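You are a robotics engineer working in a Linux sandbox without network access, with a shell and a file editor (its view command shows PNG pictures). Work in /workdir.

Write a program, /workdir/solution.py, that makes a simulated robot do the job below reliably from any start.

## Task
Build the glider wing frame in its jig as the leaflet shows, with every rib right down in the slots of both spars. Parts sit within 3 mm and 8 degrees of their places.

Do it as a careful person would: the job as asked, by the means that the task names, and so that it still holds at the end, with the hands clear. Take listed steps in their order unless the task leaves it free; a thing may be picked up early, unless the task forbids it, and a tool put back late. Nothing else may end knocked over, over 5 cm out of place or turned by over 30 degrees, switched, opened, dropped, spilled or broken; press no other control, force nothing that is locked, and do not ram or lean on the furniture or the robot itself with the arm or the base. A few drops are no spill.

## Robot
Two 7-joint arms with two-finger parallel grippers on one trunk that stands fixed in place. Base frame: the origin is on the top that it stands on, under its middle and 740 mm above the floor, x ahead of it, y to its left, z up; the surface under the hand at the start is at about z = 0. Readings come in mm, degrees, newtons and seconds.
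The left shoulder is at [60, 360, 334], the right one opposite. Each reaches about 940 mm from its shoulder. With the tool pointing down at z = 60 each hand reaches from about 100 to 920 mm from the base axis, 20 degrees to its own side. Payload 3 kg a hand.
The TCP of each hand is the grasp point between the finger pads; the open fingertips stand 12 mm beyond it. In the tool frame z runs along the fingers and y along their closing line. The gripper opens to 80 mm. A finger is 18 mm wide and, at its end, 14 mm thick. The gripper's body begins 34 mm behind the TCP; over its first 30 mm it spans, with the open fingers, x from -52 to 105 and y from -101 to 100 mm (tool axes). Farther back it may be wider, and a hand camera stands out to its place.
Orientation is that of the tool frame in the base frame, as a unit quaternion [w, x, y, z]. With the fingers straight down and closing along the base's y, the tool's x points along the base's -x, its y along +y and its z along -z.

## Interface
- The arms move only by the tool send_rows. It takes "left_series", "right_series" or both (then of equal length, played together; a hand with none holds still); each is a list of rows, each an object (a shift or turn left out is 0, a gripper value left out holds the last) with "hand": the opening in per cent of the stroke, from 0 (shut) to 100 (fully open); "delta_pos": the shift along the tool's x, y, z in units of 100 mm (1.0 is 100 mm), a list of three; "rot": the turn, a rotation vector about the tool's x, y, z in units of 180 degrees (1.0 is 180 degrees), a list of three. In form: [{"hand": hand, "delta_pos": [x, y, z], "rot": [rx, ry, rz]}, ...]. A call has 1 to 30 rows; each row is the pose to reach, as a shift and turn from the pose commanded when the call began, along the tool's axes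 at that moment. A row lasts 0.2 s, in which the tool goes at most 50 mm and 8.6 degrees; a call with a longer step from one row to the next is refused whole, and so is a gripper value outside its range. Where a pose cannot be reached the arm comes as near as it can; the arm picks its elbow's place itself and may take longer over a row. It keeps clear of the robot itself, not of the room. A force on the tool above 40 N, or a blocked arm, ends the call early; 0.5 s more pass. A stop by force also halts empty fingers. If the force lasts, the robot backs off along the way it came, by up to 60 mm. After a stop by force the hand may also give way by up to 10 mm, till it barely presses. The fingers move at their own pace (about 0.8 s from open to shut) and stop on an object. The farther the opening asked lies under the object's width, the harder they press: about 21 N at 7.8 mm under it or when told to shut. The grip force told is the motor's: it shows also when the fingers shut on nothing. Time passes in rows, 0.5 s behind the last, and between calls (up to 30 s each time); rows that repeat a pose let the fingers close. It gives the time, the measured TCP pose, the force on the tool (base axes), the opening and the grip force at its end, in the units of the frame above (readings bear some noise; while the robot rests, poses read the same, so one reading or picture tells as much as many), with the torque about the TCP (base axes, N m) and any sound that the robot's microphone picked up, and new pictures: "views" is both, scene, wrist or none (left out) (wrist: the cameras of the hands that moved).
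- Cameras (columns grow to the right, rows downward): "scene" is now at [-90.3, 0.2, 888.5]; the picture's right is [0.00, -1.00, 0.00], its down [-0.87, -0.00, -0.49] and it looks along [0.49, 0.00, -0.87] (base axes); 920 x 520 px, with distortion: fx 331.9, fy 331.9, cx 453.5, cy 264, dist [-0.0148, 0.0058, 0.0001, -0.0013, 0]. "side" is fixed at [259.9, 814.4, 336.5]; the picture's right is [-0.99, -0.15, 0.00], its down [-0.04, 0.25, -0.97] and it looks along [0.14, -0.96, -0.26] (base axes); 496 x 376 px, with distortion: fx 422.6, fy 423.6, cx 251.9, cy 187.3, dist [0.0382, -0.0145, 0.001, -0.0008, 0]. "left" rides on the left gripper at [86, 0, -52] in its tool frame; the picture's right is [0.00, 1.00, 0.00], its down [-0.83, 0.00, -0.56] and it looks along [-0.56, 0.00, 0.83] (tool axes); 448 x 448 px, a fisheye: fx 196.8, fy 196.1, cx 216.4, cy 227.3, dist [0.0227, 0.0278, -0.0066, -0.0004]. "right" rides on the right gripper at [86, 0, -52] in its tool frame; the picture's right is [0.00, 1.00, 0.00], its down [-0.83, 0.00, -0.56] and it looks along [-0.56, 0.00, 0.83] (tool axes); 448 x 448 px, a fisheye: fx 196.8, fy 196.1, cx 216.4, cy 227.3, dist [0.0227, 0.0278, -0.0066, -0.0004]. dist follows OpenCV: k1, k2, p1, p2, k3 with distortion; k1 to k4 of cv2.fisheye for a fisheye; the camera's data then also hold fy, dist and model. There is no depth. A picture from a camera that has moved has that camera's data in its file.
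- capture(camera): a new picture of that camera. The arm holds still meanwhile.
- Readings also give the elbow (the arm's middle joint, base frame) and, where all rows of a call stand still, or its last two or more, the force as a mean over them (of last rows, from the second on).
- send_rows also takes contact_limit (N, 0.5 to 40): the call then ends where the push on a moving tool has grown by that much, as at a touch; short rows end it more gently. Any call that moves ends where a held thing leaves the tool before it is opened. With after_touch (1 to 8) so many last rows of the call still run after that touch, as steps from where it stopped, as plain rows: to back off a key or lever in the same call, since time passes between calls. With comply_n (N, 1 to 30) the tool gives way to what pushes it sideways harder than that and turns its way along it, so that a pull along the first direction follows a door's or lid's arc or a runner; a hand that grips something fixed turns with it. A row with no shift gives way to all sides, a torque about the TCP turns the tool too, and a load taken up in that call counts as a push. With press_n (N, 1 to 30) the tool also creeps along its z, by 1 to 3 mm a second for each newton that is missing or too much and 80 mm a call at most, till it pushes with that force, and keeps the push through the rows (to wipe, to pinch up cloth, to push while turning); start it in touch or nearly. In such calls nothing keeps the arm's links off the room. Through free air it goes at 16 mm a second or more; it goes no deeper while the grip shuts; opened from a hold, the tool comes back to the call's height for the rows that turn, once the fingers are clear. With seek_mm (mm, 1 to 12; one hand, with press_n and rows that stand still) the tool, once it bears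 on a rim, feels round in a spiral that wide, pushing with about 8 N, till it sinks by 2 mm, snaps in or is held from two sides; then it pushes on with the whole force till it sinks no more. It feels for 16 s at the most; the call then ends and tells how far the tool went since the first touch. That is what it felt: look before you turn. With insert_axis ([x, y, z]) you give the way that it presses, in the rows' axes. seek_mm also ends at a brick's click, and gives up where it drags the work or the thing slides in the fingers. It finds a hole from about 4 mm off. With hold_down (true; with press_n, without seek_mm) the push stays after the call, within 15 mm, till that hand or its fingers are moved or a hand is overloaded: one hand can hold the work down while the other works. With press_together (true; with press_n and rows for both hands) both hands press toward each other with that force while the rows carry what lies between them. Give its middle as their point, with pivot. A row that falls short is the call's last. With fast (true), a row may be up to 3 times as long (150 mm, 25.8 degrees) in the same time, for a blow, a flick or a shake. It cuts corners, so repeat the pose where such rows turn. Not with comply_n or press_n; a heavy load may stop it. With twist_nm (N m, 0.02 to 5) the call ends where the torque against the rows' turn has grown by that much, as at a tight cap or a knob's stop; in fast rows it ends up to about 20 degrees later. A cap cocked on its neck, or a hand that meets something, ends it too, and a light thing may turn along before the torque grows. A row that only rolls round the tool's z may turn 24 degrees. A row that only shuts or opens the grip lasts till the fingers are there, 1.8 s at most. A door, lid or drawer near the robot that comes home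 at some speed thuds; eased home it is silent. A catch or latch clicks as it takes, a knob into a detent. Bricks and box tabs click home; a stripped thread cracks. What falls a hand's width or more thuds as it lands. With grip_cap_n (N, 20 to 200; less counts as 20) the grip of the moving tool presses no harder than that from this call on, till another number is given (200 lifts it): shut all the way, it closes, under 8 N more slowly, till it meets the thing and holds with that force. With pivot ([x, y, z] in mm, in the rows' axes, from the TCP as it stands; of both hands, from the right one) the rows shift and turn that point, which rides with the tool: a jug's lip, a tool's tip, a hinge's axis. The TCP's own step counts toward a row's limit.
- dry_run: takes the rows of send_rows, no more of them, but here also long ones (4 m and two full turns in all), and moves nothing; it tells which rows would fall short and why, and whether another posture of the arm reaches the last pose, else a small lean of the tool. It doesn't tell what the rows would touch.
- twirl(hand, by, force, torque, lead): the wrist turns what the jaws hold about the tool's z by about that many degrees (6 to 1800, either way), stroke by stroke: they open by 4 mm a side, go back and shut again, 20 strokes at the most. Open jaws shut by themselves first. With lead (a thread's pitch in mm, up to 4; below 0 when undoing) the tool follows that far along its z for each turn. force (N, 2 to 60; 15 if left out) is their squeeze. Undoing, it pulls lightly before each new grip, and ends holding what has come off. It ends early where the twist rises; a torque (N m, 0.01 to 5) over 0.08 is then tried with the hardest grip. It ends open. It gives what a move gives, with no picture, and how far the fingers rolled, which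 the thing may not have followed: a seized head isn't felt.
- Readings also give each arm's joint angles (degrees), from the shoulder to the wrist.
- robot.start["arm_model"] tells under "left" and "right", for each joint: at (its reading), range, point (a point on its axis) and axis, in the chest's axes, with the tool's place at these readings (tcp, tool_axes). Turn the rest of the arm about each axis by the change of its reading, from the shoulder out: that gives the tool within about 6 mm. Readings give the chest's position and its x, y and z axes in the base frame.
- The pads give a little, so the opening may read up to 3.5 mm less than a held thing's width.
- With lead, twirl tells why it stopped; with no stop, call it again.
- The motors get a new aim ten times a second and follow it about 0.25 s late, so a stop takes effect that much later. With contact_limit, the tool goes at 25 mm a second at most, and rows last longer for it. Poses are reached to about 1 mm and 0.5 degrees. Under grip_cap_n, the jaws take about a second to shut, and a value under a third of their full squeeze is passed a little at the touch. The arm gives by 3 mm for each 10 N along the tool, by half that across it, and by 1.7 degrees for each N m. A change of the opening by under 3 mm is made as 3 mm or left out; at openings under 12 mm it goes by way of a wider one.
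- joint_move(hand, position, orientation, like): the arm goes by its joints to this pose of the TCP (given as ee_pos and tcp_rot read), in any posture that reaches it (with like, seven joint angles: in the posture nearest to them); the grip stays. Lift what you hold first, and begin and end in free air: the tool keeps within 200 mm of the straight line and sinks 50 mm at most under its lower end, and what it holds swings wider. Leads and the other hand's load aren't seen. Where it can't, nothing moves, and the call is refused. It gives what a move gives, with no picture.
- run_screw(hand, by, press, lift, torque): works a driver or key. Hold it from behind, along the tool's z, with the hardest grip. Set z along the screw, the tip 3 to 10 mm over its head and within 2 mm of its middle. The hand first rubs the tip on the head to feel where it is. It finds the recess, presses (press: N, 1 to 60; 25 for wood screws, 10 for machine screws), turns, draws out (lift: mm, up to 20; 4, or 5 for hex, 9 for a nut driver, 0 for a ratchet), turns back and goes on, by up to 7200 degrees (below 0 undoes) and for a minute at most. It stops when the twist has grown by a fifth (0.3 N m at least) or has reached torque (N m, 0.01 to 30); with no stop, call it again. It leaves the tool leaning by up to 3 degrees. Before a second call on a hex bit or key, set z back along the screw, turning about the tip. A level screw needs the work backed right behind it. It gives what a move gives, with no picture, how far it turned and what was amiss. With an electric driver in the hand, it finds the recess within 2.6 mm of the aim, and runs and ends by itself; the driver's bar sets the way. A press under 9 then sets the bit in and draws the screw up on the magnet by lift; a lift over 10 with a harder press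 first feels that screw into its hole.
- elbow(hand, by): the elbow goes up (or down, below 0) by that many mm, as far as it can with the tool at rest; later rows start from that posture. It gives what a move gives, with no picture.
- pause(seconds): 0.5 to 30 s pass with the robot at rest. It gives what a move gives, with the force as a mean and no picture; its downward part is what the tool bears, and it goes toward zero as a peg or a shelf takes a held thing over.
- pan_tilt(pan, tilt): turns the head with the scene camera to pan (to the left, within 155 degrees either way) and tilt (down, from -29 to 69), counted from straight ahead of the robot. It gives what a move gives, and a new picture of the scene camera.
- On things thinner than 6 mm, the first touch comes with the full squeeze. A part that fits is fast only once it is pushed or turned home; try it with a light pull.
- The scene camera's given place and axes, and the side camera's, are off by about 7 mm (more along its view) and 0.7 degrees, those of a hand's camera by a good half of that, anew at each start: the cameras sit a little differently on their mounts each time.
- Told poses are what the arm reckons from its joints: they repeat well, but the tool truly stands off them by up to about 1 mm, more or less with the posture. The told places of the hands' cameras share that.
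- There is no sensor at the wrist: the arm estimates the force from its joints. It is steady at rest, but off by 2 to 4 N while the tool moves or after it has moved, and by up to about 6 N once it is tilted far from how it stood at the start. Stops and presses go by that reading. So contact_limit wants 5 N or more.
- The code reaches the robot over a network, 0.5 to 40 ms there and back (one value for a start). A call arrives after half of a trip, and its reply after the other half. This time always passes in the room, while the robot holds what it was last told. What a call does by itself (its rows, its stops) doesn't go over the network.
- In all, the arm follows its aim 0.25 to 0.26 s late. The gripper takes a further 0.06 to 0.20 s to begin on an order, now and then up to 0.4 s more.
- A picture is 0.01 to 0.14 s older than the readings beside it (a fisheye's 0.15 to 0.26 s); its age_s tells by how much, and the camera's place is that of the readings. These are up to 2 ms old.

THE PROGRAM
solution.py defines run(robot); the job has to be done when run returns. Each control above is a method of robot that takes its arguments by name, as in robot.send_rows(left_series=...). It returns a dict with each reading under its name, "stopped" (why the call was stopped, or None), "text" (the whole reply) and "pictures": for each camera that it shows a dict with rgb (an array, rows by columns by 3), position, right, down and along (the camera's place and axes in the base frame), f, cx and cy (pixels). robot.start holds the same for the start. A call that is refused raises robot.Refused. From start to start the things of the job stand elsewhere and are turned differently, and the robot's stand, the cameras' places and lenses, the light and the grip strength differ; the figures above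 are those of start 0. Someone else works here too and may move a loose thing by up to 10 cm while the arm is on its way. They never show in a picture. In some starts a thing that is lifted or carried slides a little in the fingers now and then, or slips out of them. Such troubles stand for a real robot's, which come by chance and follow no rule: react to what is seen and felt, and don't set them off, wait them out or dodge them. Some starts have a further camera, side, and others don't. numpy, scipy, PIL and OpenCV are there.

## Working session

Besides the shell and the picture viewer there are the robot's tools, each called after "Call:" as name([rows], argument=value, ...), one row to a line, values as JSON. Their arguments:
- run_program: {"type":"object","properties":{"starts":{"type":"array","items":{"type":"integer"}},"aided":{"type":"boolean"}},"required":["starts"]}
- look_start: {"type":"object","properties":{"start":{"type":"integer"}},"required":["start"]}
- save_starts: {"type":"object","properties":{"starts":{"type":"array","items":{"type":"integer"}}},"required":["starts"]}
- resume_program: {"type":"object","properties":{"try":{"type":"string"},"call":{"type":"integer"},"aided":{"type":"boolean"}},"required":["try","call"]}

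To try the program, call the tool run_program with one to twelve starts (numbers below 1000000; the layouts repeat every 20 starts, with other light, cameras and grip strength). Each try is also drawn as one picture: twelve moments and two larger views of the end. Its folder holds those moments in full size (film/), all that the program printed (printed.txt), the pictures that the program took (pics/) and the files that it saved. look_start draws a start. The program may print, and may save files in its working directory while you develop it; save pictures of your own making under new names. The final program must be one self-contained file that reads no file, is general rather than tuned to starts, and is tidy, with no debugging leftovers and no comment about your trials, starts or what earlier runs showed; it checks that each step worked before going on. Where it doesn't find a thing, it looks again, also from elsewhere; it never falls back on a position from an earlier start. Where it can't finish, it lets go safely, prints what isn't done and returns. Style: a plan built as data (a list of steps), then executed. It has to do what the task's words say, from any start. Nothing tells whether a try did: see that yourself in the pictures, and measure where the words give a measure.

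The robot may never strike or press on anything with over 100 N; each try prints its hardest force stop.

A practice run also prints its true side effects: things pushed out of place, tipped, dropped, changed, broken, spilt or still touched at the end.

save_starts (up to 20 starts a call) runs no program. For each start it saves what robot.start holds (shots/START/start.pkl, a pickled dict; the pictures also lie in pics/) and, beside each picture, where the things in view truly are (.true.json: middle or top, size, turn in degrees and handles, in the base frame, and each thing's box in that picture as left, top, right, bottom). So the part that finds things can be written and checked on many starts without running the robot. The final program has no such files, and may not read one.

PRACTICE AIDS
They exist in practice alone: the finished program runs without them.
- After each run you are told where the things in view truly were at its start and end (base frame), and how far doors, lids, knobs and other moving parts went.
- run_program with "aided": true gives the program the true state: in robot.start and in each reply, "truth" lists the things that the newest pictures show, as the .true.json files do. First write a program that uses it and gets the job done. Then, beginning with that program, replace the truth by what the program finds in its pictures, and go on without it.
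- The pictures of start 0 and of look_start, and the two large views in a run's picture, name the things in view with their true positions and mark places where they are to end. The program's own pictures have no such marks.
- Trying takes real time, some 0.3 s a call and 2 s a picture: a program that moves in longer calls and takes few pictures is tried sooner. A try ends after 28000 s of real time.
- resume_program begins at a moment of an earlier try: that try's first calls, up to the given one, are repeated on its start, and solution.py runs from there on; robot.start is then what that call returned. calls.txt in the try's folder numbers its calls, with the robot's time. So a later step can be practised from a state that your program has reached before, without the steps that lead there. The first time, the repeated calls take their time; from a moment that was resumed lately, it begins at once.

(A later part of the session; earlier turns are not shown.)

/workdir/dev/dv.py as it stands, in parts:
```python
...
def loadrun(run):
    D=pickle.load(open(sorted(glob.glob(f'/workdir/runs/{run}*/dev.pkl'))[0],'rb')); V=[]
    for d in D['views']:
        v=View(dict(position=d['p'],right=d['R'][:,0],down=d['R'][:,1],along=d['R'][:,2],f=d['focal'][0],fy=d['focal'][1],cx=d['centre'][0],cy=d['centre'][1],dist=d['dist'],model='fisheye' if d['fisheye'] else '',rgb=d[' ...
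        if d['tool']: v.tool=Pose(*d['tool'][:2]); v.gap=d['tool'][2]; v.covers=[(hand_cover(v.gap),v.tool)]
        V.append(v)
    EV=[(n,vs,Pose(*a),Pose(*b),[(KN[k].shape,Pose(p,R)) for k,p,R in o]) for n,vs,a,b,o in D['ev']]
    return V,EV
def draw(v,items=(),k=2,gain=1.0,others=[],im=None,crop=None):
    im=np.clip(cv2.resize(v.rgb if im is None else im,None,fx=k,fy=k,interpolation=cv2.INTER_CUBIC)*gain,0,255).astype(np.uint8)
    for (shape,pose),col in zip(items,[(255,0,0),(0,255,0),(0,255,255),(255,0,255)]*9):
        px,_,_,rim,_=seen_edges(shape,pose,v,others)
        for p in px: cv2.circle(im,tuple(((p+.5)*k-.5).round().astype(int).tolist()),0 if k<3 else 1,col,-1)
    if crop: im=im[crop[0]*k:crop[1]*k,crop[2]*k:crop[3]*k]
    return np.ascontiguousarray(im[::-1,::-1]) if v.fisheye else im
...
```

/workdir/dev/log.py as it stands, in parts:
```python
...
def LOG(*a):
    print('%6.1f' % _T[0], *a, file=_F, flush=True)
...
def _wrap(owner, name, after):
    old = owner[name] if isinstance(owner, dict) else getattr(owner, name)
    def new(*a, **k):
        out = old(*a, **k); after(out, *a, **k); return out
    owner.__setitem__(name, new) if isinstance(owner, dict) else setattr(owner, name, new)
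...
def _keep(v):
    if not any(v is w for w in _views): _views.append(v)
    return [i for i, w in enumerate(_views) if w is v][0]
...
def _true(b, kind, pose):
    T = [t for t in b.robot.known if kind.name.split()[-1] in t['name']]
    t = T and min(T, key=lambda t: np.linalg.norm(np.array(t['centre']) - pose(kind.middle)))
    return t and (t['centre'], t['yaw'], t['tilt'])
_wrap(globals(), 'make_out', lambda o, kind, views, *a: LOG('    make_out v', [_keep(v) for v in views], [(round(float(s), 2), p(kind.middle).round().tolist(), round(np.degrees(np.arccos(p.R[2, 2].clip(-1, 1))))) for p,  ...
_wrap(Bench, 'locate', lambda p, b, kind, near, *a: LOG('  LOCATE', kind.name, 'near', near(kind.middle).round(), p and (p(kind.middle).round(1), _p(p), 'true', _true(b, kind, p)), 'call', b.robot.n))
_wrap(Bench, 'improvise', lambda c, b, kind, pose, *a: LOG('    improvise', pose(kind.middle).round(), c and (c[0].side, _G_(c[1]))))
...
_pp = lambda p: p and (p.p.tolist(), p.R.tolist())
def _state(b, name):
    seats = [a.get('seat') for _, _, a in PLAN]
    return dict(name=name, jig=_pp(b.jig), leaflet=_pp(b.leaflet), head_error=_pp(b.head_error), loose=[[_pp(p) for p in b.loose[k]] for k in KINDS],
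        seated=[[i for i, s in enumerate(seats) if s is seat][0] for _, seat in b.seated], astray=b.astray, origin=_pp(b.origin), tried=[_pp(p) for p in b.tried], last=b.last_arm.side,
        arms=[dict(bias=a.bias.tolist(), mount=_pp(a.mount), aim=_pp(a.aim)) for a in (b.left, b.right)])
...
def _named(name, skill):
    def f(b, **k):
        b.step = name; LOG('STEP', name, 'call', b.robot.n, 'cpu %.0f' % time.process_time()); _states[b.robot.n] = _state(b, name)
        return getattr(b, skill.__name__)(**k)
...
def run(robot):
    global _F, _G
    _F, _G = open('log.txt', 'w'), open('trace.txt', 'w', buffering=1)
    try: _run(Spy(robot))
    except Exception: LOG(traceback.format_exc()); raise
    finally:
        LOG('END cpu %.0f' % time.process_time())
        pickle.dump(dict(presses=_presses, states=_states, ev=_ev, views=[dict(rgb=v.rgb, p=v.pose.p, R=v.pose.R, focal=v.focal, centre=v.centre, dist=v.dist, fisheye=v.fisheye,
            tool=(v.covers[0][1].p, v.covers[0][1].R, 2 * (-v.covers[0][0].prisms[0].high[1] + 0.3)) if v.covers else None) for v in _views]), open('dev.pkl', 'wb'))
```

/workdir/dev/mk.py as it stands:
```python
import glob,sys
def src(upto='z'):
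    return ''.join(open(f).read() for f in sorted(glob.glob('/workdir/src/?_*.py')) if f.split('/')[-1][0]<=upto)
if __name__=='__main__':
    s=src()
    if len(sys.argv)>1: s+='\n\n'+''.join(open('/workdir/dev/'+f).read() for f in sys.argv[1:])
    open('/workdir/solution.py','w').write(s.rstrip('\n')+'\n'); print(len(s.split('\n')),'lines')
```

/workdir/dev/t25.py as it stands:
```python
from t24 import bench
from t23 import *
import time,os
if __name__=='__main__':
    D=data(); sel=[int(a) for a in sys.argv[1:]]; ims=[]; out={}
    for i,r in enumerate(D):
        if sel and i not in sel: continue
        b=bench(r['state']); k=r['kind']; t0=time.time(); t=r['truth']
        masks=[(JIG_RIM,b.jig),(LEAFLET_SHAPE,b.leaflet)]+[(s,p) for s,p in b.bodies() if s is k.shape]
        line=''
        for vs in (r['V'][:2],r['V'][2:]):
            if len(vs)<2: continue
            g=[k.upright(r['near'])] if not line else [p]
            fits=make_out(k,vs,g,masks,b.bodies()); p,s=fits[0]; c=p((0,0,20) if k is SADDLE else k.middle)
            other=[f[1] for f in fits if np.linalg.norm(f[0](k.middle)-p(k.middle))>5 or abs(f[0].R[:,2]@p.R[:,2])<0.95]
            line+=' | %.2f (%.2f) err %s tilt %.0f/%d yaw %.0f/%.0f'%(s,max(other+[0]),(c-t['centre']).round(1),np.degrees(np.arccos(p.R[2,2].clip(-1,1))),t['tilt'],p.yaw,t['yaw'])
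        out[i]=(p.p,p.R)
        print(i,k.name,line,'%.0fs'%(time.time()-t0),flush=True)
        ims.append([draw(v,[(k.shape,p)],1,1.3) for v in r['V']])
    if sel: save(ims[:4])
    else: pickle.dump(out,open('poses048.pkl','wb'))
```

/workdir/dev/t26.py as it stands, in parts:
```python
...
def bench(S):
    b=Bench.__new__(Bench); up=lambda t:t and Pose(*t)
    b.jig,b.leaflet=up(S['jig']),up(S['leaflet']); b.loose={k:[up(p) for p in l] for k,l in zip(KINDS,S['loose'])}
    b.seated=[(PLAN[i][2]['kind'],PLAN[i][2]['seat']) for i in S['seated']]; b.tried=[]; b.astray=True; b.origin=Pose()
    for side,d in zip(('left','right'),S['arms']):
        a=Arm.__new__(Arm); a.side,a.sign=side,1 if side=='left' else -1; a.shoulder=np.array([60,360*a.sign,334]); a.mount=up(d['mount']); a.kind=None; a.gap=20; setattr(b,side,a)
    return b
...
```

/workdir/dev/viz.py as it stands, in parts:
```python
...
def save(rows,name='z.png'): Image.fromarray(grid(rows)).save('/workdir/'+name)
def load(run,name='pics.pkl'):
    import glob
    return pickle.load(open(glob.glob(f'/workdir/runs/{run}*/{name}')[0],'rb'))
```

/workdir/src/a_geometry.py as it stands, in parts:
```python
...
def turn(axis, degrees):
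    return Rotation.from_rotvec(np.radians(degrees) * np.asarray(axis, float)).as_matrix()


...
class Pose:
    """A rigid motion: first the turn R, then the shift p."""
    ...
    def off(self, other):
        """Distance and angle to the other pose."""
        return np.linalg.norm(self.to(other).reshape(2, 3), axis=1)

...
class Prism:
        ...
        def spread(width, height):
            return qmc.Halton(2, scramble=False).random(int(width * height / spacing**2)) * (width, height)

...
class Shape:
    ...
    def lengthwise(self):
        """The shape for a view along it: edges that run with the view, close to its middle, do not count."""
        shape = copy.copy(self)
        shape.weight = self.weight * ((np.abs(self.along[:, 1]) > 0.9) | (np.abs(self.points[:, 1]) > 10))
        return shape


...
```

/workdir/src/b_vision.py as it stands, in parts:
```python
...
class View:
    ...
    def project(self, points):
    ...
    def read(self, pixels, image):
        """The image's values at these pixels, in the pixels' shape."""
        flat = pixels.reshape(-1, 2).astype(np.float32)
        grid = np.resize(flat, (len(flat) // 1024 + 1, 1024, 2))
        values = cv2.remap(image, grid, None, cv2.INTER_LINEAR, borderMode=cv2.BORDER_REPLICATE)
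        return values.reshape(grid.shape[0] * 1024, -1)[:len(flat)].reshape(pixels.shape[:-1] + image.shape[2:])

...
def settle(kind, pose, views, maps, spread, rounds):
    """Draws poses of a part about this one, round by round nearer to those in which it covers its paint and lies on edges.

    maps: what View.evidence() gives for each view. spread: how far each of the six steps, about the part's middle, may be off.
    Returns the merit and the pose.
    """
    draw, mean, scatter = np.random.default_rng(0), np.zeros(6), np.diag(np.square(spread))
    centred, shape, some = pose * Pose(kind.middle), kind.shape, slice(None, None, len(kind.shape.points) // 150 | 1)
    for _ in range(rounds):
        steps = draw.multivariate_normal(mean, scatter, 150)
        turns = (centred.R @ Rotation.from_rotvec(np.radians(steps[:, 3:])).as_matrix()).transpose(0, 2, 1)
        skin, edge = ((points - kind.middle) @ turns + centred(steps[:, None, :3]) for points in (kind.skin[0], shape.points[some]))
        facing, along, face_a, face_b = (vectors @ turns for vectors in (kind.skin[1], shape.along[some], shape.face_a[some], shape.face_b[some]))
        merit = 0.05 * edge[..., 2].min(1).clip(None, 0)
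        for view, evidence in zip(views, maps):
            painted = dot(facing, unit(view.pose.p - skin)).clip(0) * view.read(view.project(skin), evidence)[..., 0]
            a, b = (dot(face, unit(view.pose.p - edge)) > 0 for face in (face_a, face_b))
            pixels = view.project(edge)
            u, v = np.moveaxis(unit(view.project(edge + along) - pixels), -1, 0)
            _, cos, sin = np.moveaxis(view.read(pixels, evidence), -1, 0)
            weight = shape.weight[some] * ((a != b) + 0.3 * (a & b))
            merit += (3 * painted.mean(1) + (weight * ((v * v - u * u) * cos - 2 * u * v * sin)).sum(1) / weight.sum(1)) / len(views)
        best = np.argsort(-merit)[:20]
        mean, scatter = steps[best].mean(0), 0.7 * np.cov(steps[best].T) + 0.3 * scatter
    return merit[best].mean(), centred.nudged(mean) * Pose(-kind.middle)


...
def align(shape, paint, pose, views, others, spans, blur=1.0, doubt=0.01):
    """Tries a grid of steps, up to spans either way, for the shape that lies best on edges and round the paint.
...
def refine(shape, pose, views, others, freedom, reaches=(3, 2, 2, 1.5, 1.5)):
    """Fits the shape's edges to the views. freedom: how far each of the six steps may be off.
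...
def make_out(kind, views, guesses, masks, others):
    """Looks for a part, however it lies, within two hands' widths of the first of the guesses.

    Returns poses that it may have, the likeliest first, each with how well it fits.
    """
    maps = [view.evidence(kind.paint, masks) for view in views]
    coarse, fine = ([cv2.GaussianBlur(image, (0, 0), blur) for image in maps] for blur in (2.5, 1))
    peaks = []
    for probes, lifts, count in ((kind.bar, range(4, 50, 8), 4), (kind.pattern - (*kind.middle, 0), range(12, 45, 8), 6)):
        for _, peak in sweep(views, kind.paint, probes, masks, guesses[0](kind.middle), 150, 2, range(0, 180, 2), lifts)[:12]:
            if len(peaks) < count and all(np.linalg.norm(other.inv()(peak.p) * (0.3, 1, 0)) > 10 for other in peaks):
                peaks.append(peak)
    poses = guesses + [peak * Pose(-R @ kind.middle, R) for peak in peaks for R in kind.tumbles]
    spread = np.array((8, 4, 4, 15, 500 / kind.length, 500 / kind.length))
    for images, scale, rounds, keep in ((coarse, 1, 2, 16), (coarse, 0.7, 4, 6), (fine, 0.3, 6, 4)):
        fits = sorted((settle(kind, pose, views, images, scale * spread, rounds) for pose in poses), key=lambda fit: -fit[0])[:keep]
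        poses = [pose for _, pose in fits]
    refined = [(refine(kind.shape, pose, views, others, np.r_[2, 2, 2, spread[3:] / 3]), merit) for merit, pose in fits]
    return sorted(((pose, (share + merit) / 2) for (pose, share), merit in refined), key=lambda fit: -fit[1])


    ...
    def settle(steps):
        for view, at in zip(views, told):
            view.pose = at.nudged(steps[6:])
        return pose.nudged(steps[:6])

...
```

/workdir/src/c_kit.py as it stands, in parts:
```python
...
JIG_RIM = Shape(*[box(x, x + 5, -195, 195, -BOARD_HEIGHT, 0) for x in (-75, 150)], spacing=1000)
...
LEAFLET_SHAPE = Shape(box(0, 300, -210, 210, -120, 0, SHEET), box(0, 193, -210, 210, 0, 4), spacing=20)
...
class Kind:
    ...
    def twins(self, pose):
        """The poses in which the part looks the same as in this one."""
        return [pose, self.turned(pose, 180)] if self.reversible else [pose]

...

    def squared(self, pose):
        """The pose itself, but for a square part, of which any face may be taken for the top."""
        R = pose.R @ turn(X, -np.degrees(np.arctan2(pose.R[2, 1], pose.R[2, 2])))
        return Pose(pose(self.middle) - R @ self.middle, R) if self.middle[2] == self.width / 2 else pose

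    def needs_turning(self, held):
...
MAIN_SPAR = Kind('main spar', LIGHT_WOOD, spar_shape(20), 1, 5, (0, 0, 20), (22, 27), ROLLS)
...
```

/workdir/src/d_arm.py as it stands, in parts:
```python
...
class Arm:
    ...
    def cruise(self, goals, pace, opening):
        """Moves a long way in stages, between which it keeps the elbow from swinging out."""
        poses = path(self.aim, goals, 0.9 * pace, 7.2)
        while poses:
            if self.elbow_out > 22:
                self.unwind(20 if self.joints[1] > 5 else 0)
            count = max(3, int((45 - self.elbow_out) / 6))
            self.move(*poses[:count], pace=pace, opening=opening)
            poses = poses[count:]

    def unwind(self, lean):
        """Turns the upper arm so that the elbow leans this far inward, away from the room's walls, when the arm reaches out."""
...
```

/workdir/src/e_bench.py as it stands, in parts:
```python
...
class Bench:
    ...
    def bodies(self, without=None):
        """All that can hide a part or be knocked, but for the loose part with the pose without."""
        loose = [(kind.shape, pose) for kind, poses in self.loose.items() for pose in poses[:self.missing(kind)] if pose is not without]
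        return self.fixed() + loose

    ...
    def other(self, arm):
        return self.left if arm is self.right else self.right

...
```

```bash
cd /workdir && awk '($1>=101 && $1<=106) || ($1>=118 && $1<=121)|| ($1>=138 && $1<=142)|| ($1>=187 && $1<=191)' runs/049_start2/trace.txt | cut -c1-230; cd dev && python - <<'E'
from dv import *
V,EV=loadrun('049_start2')
tr=Pose((411,-106,2.5),turn(Z,90)@turn(X,90)); bad=Pose((411.3,-100.1,9.9),Rotation.from_euler('xyz',(110.1,0.1,89.9),degrees=True).as_matrix())
def z(v,p,at,r=70,k=3):
    c=v.project([at])[0].astype(int).clip(r,447-r); return draw(v,[(MAIN_SPAR.shape,p)] if p else [],k,1.4,crop=(c[1]-r,c[1]+r,c[0]-r,c[0]+r))
save([[z(V[i],p,(421,-106,3)) for i in (21,22,23,24)] for p in (None,tr,bad)])
E
```

```text
101 right 239.2 [475.0, -307.0, 183.9] [0.0, 0.002, 1.0, -0.003] elbow [101.9, -358.0, 658.0] [12.0, -7.2, -4.8, 152.1, -1.6, 35.2, 8.7] [0.0, -1.4, 0.6] 0.0
102 right 240.9 [410.9, -99.4, 70.7] [0.0, -0.001, 1.0, -0.002] elbow [193.3, -275.9, 619.8] [28.6, 14.3, 6.9, 148.6, -6.2, 17.4, 41.1] [0.4, -2.2, 0.1] 0.0
103 right 244.4 [412.3, -99.4, 22.0] [0.0, -0.001, 1.0, 0.0] elbow [229.0, -253.0, 592.1] [30.7, 23.3, 4.0, 146.4, -8.7, 10.5, 42.9] [0.8, -1.8, 0.6] 0.0
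104 right 245.8 [413.0, -86.8, 21.7] [-0.001, -0.001, 1.0, 0.0] elbow [230.0, -247.0, 588.9] [31.9, 24.0, 4.2, 144.9, -8.5, 11.4, 43.9] [-1.0, -1.2, 2.2] 0.0
105 right 247.1 [412.0, -87.4, 66.3] [0.0, -0.001, 1.0, 0.0] elbow [198.0, -269.0, 616.0] [29.9, 15.8, 6.7, 147.0, -6.1, 17.3, 42.1] [0.7, -1.0, -0.9] 0.0
106 right 249.8 [517.7, -446.1, 260.3] [0.0, 0.002, 1.0, 0.003] elbow [91.9, -377.0, 659.0] [2.3, -8.7, -12.9, 139.7, -2.2, 48.8, -8.8] [0.7, -0.5, 0.3] 0.0
118 left 294.5 [412.9, -106.4, 21.8] [0.002, 0.71, 0.705, 0.001] elbow [308.9, 241.0, 509.0] [15.6, 45.3, 35.9, 114.5, -46.4, 35.2, -7.4] [0.5, 1.7, 2.1] 0.0
119 left 297.4 [413.1, -51.6, 21.5] [0.005, 0.709, 0.705, -0.002] elbow [303.9, 268.0, 530.9] [10.1, 40.4, 35.1, 123.5, -47.7, 29.7, -8.6] [-0.5, -8.7, 9.1] 0.0
120 left 298.6 [413.2, -47.1, 61.7] [0.002, 0.71, 0.705, 0.001] elbow [286.1, 283.1, 557.1] [6.0, 34.9, 40.0, 126.2, -42.6, 32.9, -12.2] [1.1, 0.2, 0.1] 0.0
121 left 300.5 [413.4, -46.9, 97.2] [0.002, 0.71, 0.705, 0.001] elbow [267.9, 292.8, 577.1] [2.5, 30.4, 44.6, 127.5, -37.6, 35.6, -15.5] [2.0, 1.3, -0.4] 0.0
138 right 354.6 [412.2, -105.5, 70.2] [-0.001, -0.001, 1.0, -0.001] elbow [195.0, -280.0, 621.0] [26.2, 14.1, 8.3, 149.1, -6.9, 17.2, 40.8] [-0.5, -0.3, 0.0] 0.0
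139 right 358.2 [411.1, -104.7, 21.7] [-0.001, -0.001, 1.0, -0.001] elbow [231.0, -257.1, 592.0] [29.2, 23.1, 4.7, 146.9, -10.3, 10.3, 43.6] [0.4, -0.5, 1.7] 0.0
140 right 361.1 [412.2, -162.1, 21.7] [0.0, -0.002, 1.0, 0.0] elbow [231.9, -281.0, 600.2] [22.8, 20.9, 3.9, 152.4, -11.3, 6.9, 37.6] [-1.6, 7.0, 7.9] 0.0
141 right 363.2 [411.5, -163.6, 63.3] [0.0, 0.0, 1.0, -0.001] elbow [194.7, -299.9, 625.0] [19.3, 12.3, 8.1, 154.6, -7.8, 13.3, 34.9] [-0.2, -0.5, 0.1] 0.0
142 right 365.6 [516.8, -447.0, 258.7] [0.001, 0.002, 1.0, 0.003] elbow [93.1, -372.8, 658.9] [-3.3, -8.6, -7.5, 140.1, -1.1, 48.4, -9.8] [-0.1, -0.5, -0.7] 0.0
187 left 526.5 [412.4, -105.0, 69.7] [-0.003, 0.708, 0.706, 0.0] elbow [307.0, 268.0, 528.0] [7.4, 42.6, 45.6, 116.2, -46.7, 41.7, -7.2] [1.3, 0.0, 0.3] 0.0
188 left 530.3 [412.7, -104.8, 21.5] [-0.002, 0.708, 0.706, 0.001] elbow [319.9, 253.0, 499.8] [11.5, 47.7, 40.2, 114.0, -51.0, 38.0, -4.7] [-0.3, 1.5, 1.3] 0.0
189 left 533.2 [411.8, -48.3, 21.7] [0.002, 0.709, 0.705, -0.002] elbow [314.1, 282.8, 524.1] [5.5, 42.5, 39.5, 123.4, -52.6, 32.5, -5.8] [1.0, -6.1, 7.9] 0.0
190 left 534.4 [412.4, -44.4, 63.3] [0.0, 0.708, 0.706, 0.001] elbow [295.9, 297.2, 550.9] [1.3, 37.0, 44.7, 126.0, -47.0, 35.5, -9.4] [0.5, 0.8, 1.0] 0.0
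191 left 536.3 [412.3, -44.5, 98.1] [-0.002, 0.708, 0.706, 0.001] elbow [278.1, 305.9, 571.0] [-2.4, 32.7, 49.4, 127.3, -41.9, 38.0, -12.6] [1.0, 0.6, 0.0] 0.0
```

View /workdir/z.png

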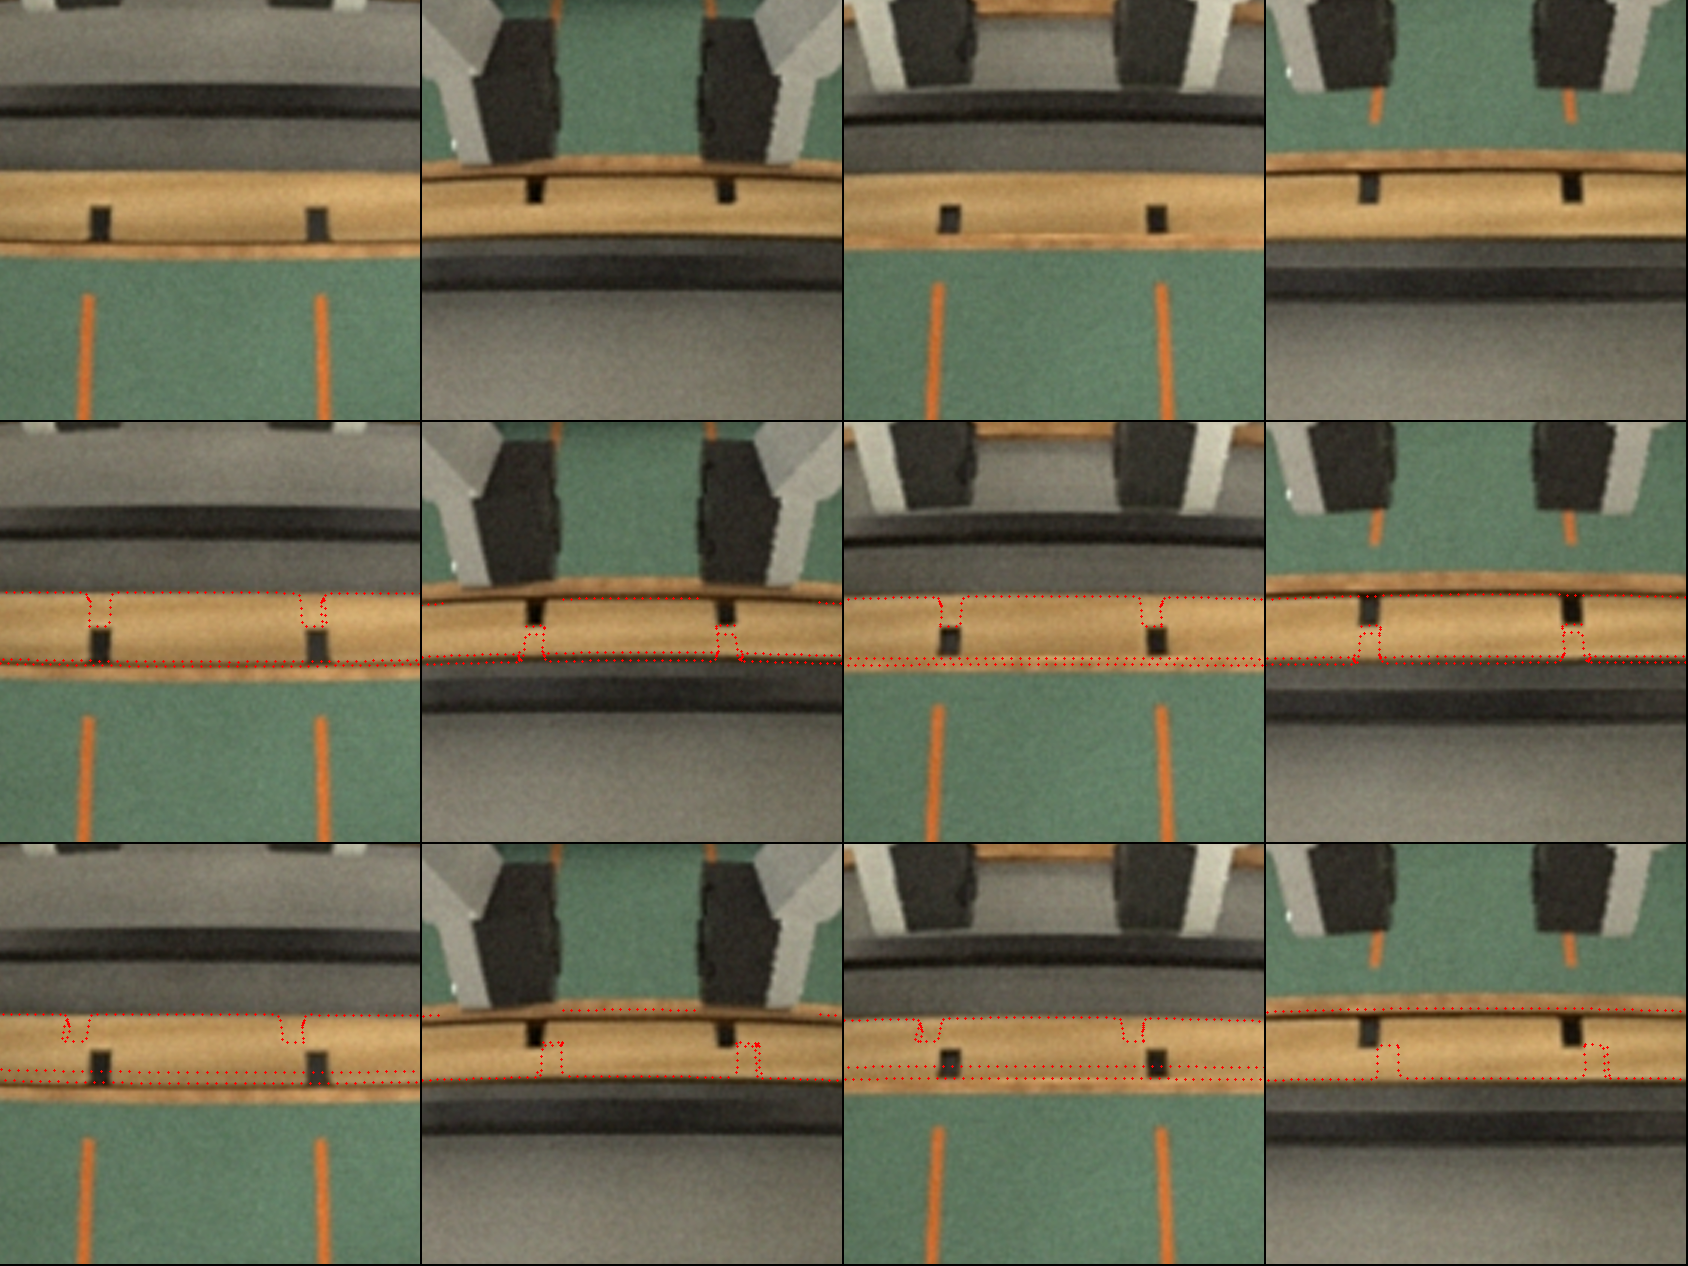

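```bash
cd /workdir && awk '($1>=936 && $1<=956)' runs/049_start0/trace.txt | cut -c1-230; for r in runs/049*; do awk '{gsub(/[][,]/," "); e=($2=="left")?$13-360:-$13-360; if(e>25) print FILENAME,$1,$2,e}' $r/trace.txt; done | head -30
```

```text
936 left 1627.1 [519.4, 284.1, 259.3] [-0.002, -0.001, 1.0, -0.001] elbow [93.0, 340.1, 658.1] [-8.5, -8.8, 17.7, 139.7, 3.8, 48.9, 6.6] [-0.3, 1.9, -0.2] 12.9
937 right 1628.7 [513.2, -384.0, 229.6] [-0.01, -0.184, 0.983, -0.02] elbow [102.0, -378.0, 657.0] [19.2, -7.6, -21.7, 143.3, -7.7, 44.6, -18.0] [-0.1, -1.1, -0.2] 33.9
938 right 1630.8 [503.1, -373.5, 189.9] [-0.024, -0.414, 0.909, -0.049] elbow [120.2, -369.2, 655.0] [20.7, -4.3, -21.3, 147.1, -12.8, 37.7, -39.4] [0.4, -1.9, 1.4] 33.9
939 right 1632.3 [490.4, -356.6, 141.1] [-0.036, -0.667, 0.739, -0.083] elbow [146.8, -357.0, 649.1] [21.4, 0.8, -20.3, 152.0, -22.5, 25.7, -62.9] [0.7, -0.5, 1.5] 33.9
940 right 1634.2 [472.5, -335.0, 72.1] [0.047, 0.913, -0.39, 0.112] elbow [205.1, -335.9, 625.8] [21.5, 12.7, -22.1, 154.0, -49.0, 7.0, -85.0] [0.1, -0.9, 1.3] 33.9
941 right 1635.1 [472.5, -335.5, 72.2] [0.047, 0.912, -0.393, 0.111] elbow [205.1, -335.9, 625.8] [21.4, 12.7, -22.0, 154.0, -48.7, 7.0, -85.0] [-0.2, -0.7, 1.6] 33.9
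942 right 1640.4 [564.4, -370.6, 77.1] [0.041, -0.466, 0.883, -0.037] elbow [243.8, -350.0, 604.0] [5.9, 19.7, -6.3, 140.0, 2.0, 14.2, -57.4] [-1.0, -0.5, -0.5] 33.9
943 right 1642.1 [614.1, -389.5, 80.3] [0.088, -0.119, 0.989, 0.011] elbow [265.0, -352.2, 587.8] [4.5, 24.4, -5.9, 131.8, 19.5, 14.8, -32.8] [-0.1, -0.8, 0.5] 33.9
944 right 1643.0 [613.8, -389.6, 80.3] [0.089, -0.12, 0.989, 0.01] elbow [265.0, -352.2, 587.8] [4.5, 24.3, -5.9, 131.9, 19.4, 14.7, -32.9] [0.1, -0.7, 0.8] 33.9
945 right 1643.8 [613.8, -389.6, 80.2] [0.088, -0.12, 0.989, 0.01] elbow [265.0, -352.2, 587.8] [4.5, 24.3, -5.9, 131.9, 19.4, 14.7, -32.9] [0.0, -0.8, 0.7] 33.9
946 right 1646.1 [614.3, -389.5, 34.7] [0.087, -0.116, 0.989, 0.01] elbow [294.9, -351.9, 560.9] [3.3, 31.3, -3.7, 129.5, 24.3, 10.2, -36.7] [-0.6, -1.3, 1.2] 33.9
947 right 1647.8 [614.3, -389.2, 34.9] [0.088, -0.116, 0.989, 0.009] elbow [294.0, -352.0, 560.8] [3.4, 31.3, -3.8, 129.5, 24.2, 10.2, -36.6] [-0.7, -1.4, 1.1] 12.0
948 right 1649.0 [614.1, -389.3, 50.2] [0.088, -0.116, 0.989, 0.009] elbow [284.8, -350.0, 571.2] [4.4, 29.0, -5.0, 130.3, 23.3, 11.8, -35.7] [-0.9, -0.3, -0.4] 12.0
949 right 1649.9 [614.3, -389.2, 79.5] [0.085, -0.121, 0.989, 0.011] elbow [265.9, -348.0, 586.9] [6.2, 24.7, -7.4, 131.3, 21.0, 15.6, -34.0] [-0.1, -0.9, 0.0] 12.0
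950 right 1652.8 [447.1, -201.0, 91.9] [0.135, -0.458, 0.876, -0.074] elbow [158.9, -258.0, 628.0] [68.6, 13.1, -41.9, 161.2, 0.1, -6.6, -26.7] [-0.1, -1.4, -0.1] 19.9
951 right 1654.5 [473.7, -274.4, 153.5] [0.086, -0.297, 0.95, -0.052] elbow [133.9, -411.0, 648.0] [82.9, -10.9, -76.8, 155.8, -43.7, 21.0, 11.0] [0.8, -0.3, 0.4] 19.9
952 right 1657.0 [473.3, -274.7, 153.5] [0.088, -0.298, 0.949, -0.052] elbow [123.1, -356.1, 655.2] [27.0, -3.8, -17.3, 158.2, -21.6, 15.6, -5.0] [0.5, -1.3, 0.9] 19.9
953 right 1658.8 [519.5, -394.8, 260.0] [-0.001, -0.003, 1.0, 0.002] elbow [89.1, -386.1, 658.0] [20.1, -10.1, -24.3, 140.6, -5.3, 48.9, -0.7] [0.4, 0.2, -0.8] 19.9
954 right 1660.5 [519.5, -394.8, 260.1] [-0.001, -0.003, 1.0, 0.001] elbow [90.2, -363.1, 658.9] [-3.4, -9.3, -1.0, 140.6, -0.1, 48.7, -4.6] [0.1, 1.0, -0.3] 19.9
955 right 1663.0 [472.4, -192.4, 126.1] [-0.085, -0.321, 0.942, -0.039] elbow [183.0, -319.0, 634.1] [10.5, 8.8, 12.2, 140.8, -8.6, 41.0, -7.9] [0.5, -0.4, -0.6] 33.9
956 right 1664.0 [456.0, -123.4, 80.9] [-0.109, -0.42, 0.899, -0.054] elbow [224.9, -290.0, 607.0] [16.3, 18.9, 14.9, 134.9, -14.7, 41.0, -6.8] [0.3, -1.7, 0.3] 33.9
runs/049_start0/trace.txt 463 right 32
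runs/049_start0/trace.txt 887 right 35.1
runs/049_start0/trace.txt 951 right 51
runs/049_start0/trace.txt 953 right 26.1
```

```bash
cd /workdir && python - <<'E'
def sub(f, a, b, n=1):
    s=open(f).read(); assert s.count(a)>=1, (f,a); assert n==0 or s.count(a)==n, (f,a,s.count(a)); open(f,'w').write(s.replace(a,b))
L='dev/log.py'
sub(L,"_wrap(Bench, 'locate',","""_mo = []; _B = []
_wrap(globals(), 'make_out', lambda o, kind, views, guesses, *a: _mo.append(dict(kind=kind.name, views=[_keep(v) for v in views], guesses=[_pp(g) for g in guesses],
    state=_state(_B[-1], ''), truth=_true(_B[-1], kind, o[0][0]), found=_pp(o[0][0]))))
_wrap(Bench, 'locate',""")
sub(L,"b.step = name; LOG","b.step = name; _B.append(b); LOG")
sub(L,"dict(presses=_presses,","dict(mo=_mo, presses=_presses,")
A='src/d_arm.py'
sub(A,'''            if self.elbow_out > 22:
                self.unwind(20 if self.joints[1] > 5 else 0)
            count = max(3, int((45 - self.elbow_out) / 6))
''','''            _, lift, roll = self.joints[:3]
            if self.elbow_out > 22 or (abs(roll) > 35 and lift < 20):
                self.unwind(20 if lift > 5 else 0)
            count = int(np.clip((45 - self.elbow_out) / 6, 3, 12))
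''')
V='src/b_vision.py'
sub(V,'''    for images, scale, rounds, keep in ((coarse, 1, 2, 16), (coarse, 0.7, 4, 6), (fine, 0.3, 6, 4)):
        fits = sorted((settle(kind, pose, views, images, scale * spread, rounds) for pose in poses), key=lambda fit: -fit[0])[:keep]
        poses = [pose for _, pose in fits]
    refined = [(refine(kind.shape, pose, views, others, np.r_[2, 2, 2, spread[3:] / 3]), merit) for merit, pose in fits]
    return sorted(((pose, (share + merit) / 2) for (pose, share), merit in refined), key=lambda fit: -fit[1])
''','''    for images, scale, rounds, keep in ((coarse, 1, 2, 16), (coarse, 0.7, 4, 6)):
        fits = sorted((settle(kind, pose, views, images, scale * spread, rounds) for pose in poses), key=lambda fit: -fit[0])
        poses = []
        for _, pose in fits:
            if len(poses) < keep and not any(kind.alike(pose, other) for other in poses):
                poses.append(pose)
    fits = []
    for pose in poses:
        pose = align(kind.painted, kind.paint, pose, views, others + [(kind.shape, pose)], (20, 0, 0, 0, 0, 0))
        merit, pose = settle(kind, pose, views, fine, 0.3 * spread, 6)
        pose, share = refine(kind.shape.crosswise(), pose, views, others, np.r_[2, 2, 2, spread[3:] / 3])
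        fits.append((pose, (share + merit) / 2))
    return sorted(fits, key=lambda fit: -fit[1])
''')
sub(V,"pose * Pose(kind.middle), kind.shape, slice","pose * Pose(kind.middle), kind.shape.crosswise(), slice")
sub('src/a_geometry.py','''        shape = copy.copy(self)
        shape.weight = self.weight * ((np.abs(self.along[:, 1]) > 0.9) | (np.abs(self.points[:, 1]) > 10))
        return shape
''','''        return self.weighted((np.abs(self.along[:, 1]) > 0.9) | (np.abs(self.points[:, 1]) > 10))

    def crosswise(self):
        """The shape with more weight on its slots and ends, which tell which way round it lies."""
        return self.weighted(1 + 2 * (np.abs(self.along[:, 0]) < 0.5))

    def weighted(self, factors):
        shape = copy.copy(self)
        shape.weight = self.weight * factors
        return shape
''')
sub('src/c_kit.py','''    def squared(self, pose):
        """The pose itself, but for a square part, of which any face may be taken for the top."""
        R = pose.R @ turn(X, -np.degrees(np.arctan2(pose.R[2, 1], pose.R[2, 2])))
        return Pose(pose(self.middle) - R @ self.middle, R) if self.middle[2] == self.width / 2 else pose
''','''    def alike(self, pose, other):
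        """Whether the part lies about the same in two poses, but for a shift along itself."""
        shift = (pose(self.middle) - other(self.middle)) @ pose.R
        return np.linalg.norm(shift[1:]) < 4 and any(twin.off(other)[1] < 15 for twin in self.twins(pose))

    def squared(self, pose):
        """The pose itself; but of a square part the face that lies most nearly up is taken for the top."""
        R = pose.R @ turn(X, -90 * round(np.arctan2(pose.R[2, 1], pose.R[2, 2]) / (np.pi / 2)))
        return Pose(pose(self.middle) - R @ self.middle, R) if self.middle[2] == self.width / 2 else pose
''')
E
cat > dev/t27.py <<'E'
from t26 import *
V,EV=loadrun('049_start2'); S=pickle.load(open('/workdir/runs/049_start2/dev.pkl','rb'))['states'][86]
b=bench(S); k=MAIN_SPAR; near=b.loose[k].pop(0); masks=[(JIG_RIM,b.jig),(LEAFLET_SHAPE,b.leaflet)]
for vs in ([21,22],[21,22,23,24],[25,26],[27,28],[29,30],[31,32],[33,34],[35,36],[37,38,39,40]):
    t0=time.time(); fits=make_out(k,[V[i] for i in vs],[near],masks,b.bodies())
    print(vs,[(round(float(s),2),p(k.middle).round().tolist(),p.R[:,2].round(1).tolist()) for p,s in fits[:3]],'%.0fs'%(time.time()-t0),flush=True)
E
cd dev; (timeout 570 python t25.py > /tmp/t25.txt &) ; python t27.py; sleep 420; cat /tmp/t25.txt
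```

```text
[21, 22] [(0.7, [421.0, -107.0, 2.0], [-1.0, 0.0, -0.0]), (0.68, [422.0, -106.0, 3.0], [-1.0, 0.0, -0.1]), (0.59, [419.0, -106.0, 3.0], [-1.0, 0.0, 0.1])] 6s
[21, 22, 23, 24] [(0.72, [422.0, -107.0, 2.0], [-1.0, 0.0, -0.0]), (0.71, [422.0, -107.0, 2.0], [-1.0, 0.0, -0.0]), (0.7, [422.0, -107.0, 3.0], [-1.0, 0.0, -0.1])] 11s
[25, 26] [(0.75, [422.0, -106.0, 3.0], [-1.0, -0.0, -0.0]), (0.71, [422.0, -107.0, 4.0], [-1.0, 0.0, -0.1]), (0.55, [421.0, -101.0, 6.0], [-0.9, 0.0, 0.3])] 6s
[27, 28] [(0.71, [422.0, -106.0, 3.0], [-1.0, 0.0, -0.0]), (0.6, [421.0, -106.0, 5.0], [-0.9, 0.0, -0.4]), (0.54, [420.0, -107.0, 5.0], [1.0, -0.0, -0.2])] 6s
[29, 30] [(0.77, [422.0, -106.0, 3.0], [-1.0, 0.0, -0.0]), (0.76, [422.0, -106.0, 3.0], [-1.0, 0.0, 0.0]), (0.75, [422.0, -106.0, 3.0], [-1.0, 0.0, -0.1])] 6s
[31, 32] [(0.72, [422.0, -106.0, 3.0], [-1.0, 0.0, 0.0]), (0.71, [422.0, -106.0, 3.0], [-1.0, 0.0, -0.0]), (0.7, [422.0, -106.0, 3.0], [-1.0, 0.0, 0.0])] 6s
[33, 34] [(0.76, [422.0, -106.0, 3.0], [-1.0, 0.0, -0.0]), (0.66, [422.0, -106.0, 5.0], [-0.9, 0.0, -0.3]), (0.58, [421.0, -104.0, 6.0], [0.9, -0.0, -0.4])] 6s
[35, 36] [(0.72, [422.0, -107.0, 3.0], [-1.0, 0.0, -0.0]), (0.7, [422.0, -106.0, 2.0], [-1.0, 0.0, 0.1]), (0.68, [422.0, -107.0, 4.0], [-1.0, 0.0, -0.1])] 6s
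[37, 38, 39, 40] [(0.74, [422.0, -106.0, 3.0], [-1.0, 0.0, 0.0]), (0.73, [422.0, -106.0, 3.0], [-1.0, 0.0, 0.0]), (0.63, [421.0, -106.0, 5.0], [-0.9, 0.0, -0.3])] 10s
0 blue rib  | 0.70 (0.36) err [ 0.3  0.2 -1. ] tilt 0/0 yaw -0/-90 | 0.66 (0.37) err [ 1.1  0.2 -0.9] tilt 1/0 yaw -0/-90 13s
1 blue rib  | 0.66 (0.62) err [ 59.  -90.4  -1.7] tilt 73/0 yaw 14/-90 | 0.75 (0.60) err [ 59.6 -91.2  -4. ] tilt 78/0 yaw 12/-90 13s
2 carbon tube  | 0.98 (0.97) err [-0.1  0.3 -0.4] tilt 177/0 yaw 90/-90 | 0.97 (0.96) err [-0.2 -0.1 -0.5] tilt 178/0 yaw 90/-90 11s
3 servo saddle  | 0.72 (0.47) err [0.3 0.6 0. ] tilt 1/0 yaw 97/97 | 0.72 (0.51) err [ 0.1  0.6 -0.9] tilt 2/0 yaw 97/97 21s
4 blue rib  | 0.66 (0.41) err [ 0.8  0.3 -0.6] tilt 0/0 yaw 0/-90 | 0.86 (0.49) err [ 0.5  0.2 -0.8] tilt 0/0 yaw 0/-90 12s
5 blue rib  | 0.82 (0.54) err [ 1.1  0.3 -0.3] tilt 0/0 yaw -0/-90 | 0.80 (0.51) err [ 0.7  0.6 -0.2] tilt 0/0 yaw -0/-90 12s
6 carbon tube  | 0.77 (0.74) err [ 1.  -0.  -0.8] tilt 1/1 yaw 90/-90 | 0.81 (0.78) err [ 0.6 -0.6 -0.9] tilt 179/1 yaw 90/-90 10s
7 servo saddle  | 0.71 (0.34) err [-0.2  0.9  0.1] tilt 0/0 yaw -179/1 | 0.69 (0.37) err [0.2 0.9 0.5] tilt 1/0 yaw -179/1 20s
8 rear spar  | 0.78 (0.50) err [ 0.3 -0.8 -0.7] tilt 89/90 yaw 90/-90 | 0.78 (0.60) err [ 0.3 -0.4 -0.3] tilt 89/90 yaw 90/-90 10s
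9 main spar  | 0.86 (0.50) err [ 0.1 -0.4  0.1] tilt 66/66 yaw 85/-95 | 0.88 (0.51) err [ 0.1 -0.1 -0.2] tilt 66/66 yaw 85/-95 11s
10 orange rib  | 0.58 (0.41) err [  4.8  69.8 -13.7] tilt 91/0 yaw 5/-90 | 0.74 (0.37) err [ 4.9 68.7 -9.7] tilt 104/0 yaw 5/-90 14s
11 orange rib  | 0.79 (0.48) err [-0.2  0.2 -0.1] tilt 0/0 yaw 0/-90 | 0.82 (0.47) err [-0.1  0.4 -0.6] tilt 0/0 yaw 0/-90 14s
12 white rib  | 0.97 (0.60) err [ 0.5 -0.8 -0.3] tilt 106/107 yaw 4/87 | 0.96 (0.47) err [ 0.3 -0.8 -0.3] tilt 107/107 yaw 4/87 13s
13 white rib  | 1.01 (0.83) err [ 0.3 -0.4 -0.9] tilt 89/90 yaw 6/-59 | 0.84 (0.52) err [0.6 0.4 0.2] tilt 90/90 yaw 6/-59 13s
14 blue rib  | 0.83 (0.73) err [ 0.6 -0.2  0.1] tilt 90/90 yaw 0/-125 | 0.89 (0.50) err [ 0.5 -0.1 -0.1] tilt 90/90 yaw 0/-125 12s
15 carbon tube  | 0.86 (0.84) err [-0.1  1.5 -0.5] tilt 1/90 yaw 90/-90 | 0.88 (0.87) err [ 0.7  1.2 -0. ] tilt 90/90 yaw 90/-90 10s
16 servo saddle  | 0.55 (0.34) err [ 0.5  0.1 -0. ] tilt 1/0 yaw 73/-107 | 0.61 (0.32) err [0.4 0.1 0.2] tilt 1/0 yaw 73/-107 20s
17 blue rib  | 0.77 (0.52) err [-0.1 -0.3 -1. ] tilt 0/0 yaw -0/-90 | 0.77 (0.52) err [-0.1 -0.3 -0.8] tilt 0/0 yaw -0/-90 11s
18 blue rib  | 0.75 (0.52) err [  69.7 -119.4  -14. ] tilt 1/3 yaw -1/-90 | 0.45 (0.42) err [  68.2 -122.5  -14.7] tilt 36/3 yaw -5/-90 10s
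19 carbon tube  | 0.96 (0.95) err [-0.9  0.2 -0.4] tilt 177/0 yaw 89/-90 | 0.97 (0.96) err [-0.9 -0.  -0.7] tilt 0/0 yaw 89/-90 9s
20 white rib  | 0.22 (0.22) err [ 15.2 109.  -12. ] tilt 96/0 yaw 179/-90 | 0.23 (0.22) err [ 28.7 107.7 -14.8] tilt 98/0 yaw -180/-90 10s
21 white rib  | 0.38 (0.22) err [ 58.2 -41.5  11.2] tilt 6/0 yaw -5/-90 | 0.27 (0.27) err [  47.7 -182.1  -13.6] tilt 64/0 yaw -6/-90 12s
22 blue rib  | 0.95 (0.56) err [-0.3  0.4  0.3] tilt 68/66 yaw -0/-90 | 0.95 (0.59) err [0.1 0.3 0.6] tilt 67/66 yaw -0/-90 12s
23 blue rib  | 0.50 (0.49) err [-0.1 -0.7  5.3] tilt 3/0 yaw -1/-90 | 0.82 (0.48) err [-0.4 -0.  -0.4] tilt 0/0 yaw -0/-90 13s
24 carbon tube  | 0.85 (0.84) err [-0.4  0.4 -0.6] tilt 88/0 yaw 90/-90 | 0.87 (0.84) err [ 0.  -0.1 -0.5] tilt 97/0 yaw 90/-90 11s
25 servo saddle  | 0.69 (0.42) err [-0.1 -0.5  1. ] tilt 1/0 yaw 92/93 | 0.73 (0.32) err [-0.2 -1.1 -1.2] tilt 1/0 yaw 93/93 22s
26 rear spar  | 0.63 (0.48) err [-0.2 -0.1  0.2] tilt 1/0 yaw -90/-90 | 0.57 (0.51) err [0.  0.8 0.1] tilt 0/0 yaw -90/-90 11s
27 main spar  | 0.78 (0.58) err [ 0.1  0.2 -0.1] tilt 27/27 yaw -90/-90 | 0.80 (0.56) err [0.3 0.4 0.1] tilt 28/27 yaw -90/-90 12s
28 orange rib  | 0.71 (0.45) err [-0.1 -0.  -0.5] tilt 0/0 yaw 0/-90 | 0.70 (0.44) err [-0.1 -0.  -0.1] tilt 0/0 yaw 1/-90 15s
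29 orange rib  | 0.83 (0.49) err [-0.3 -0.5 -0.8] tilt 0/0 yaw -0/-90 | 0.82 (0.50) err [-0.1 -0.3 -0.6] tilt 0/0 yaw -0/-90 15s
30 white rib  | 0.38 (0.31) err [ 21.1 106.3  -5.7] tilt 97/0 yaw -178/-90 | 0.34 (0.32) err [ 18.1 107.3 -12.5] tilt 99/0 yaw -178/-90 14s
31 blue rib  | 0.81 (0.51) err [-0.9 -0.2  0.1] tilt 16/16 yaw 0/-90 | 0.81 (0.51) err [-0.7 -0.1 -0.3] tilt 16/16 yaw 0/-90 13s
32 blue rib  | 0.78 (0.50) err [ -3.2 -44.6  -1.5] tilt 0/0 yaw -0/-90 | 0.63 (0.37) err [ -3.2 -44.6  -1.3] tilt 0/0 yaw -0/-90 13s
33 carbon tube  | 0.98 (0.98) err [ 0.4  0.6 -0.5] tilt 8/90 yaw 90/-90 | 0.90 (0.89) err [ 0.   0.3 -0.1] tilt 8/90 yaw 90/-90 11s
34 servo saddle  | 0.73 (0.46) err [ 0.5  0.1 -0.4] tilt 2/0 yaw 2/-178 | 0.70 (0.42) err [ 0.4  0.2 -0.1] tilt 2/0 yaw 2/-178 22s
```

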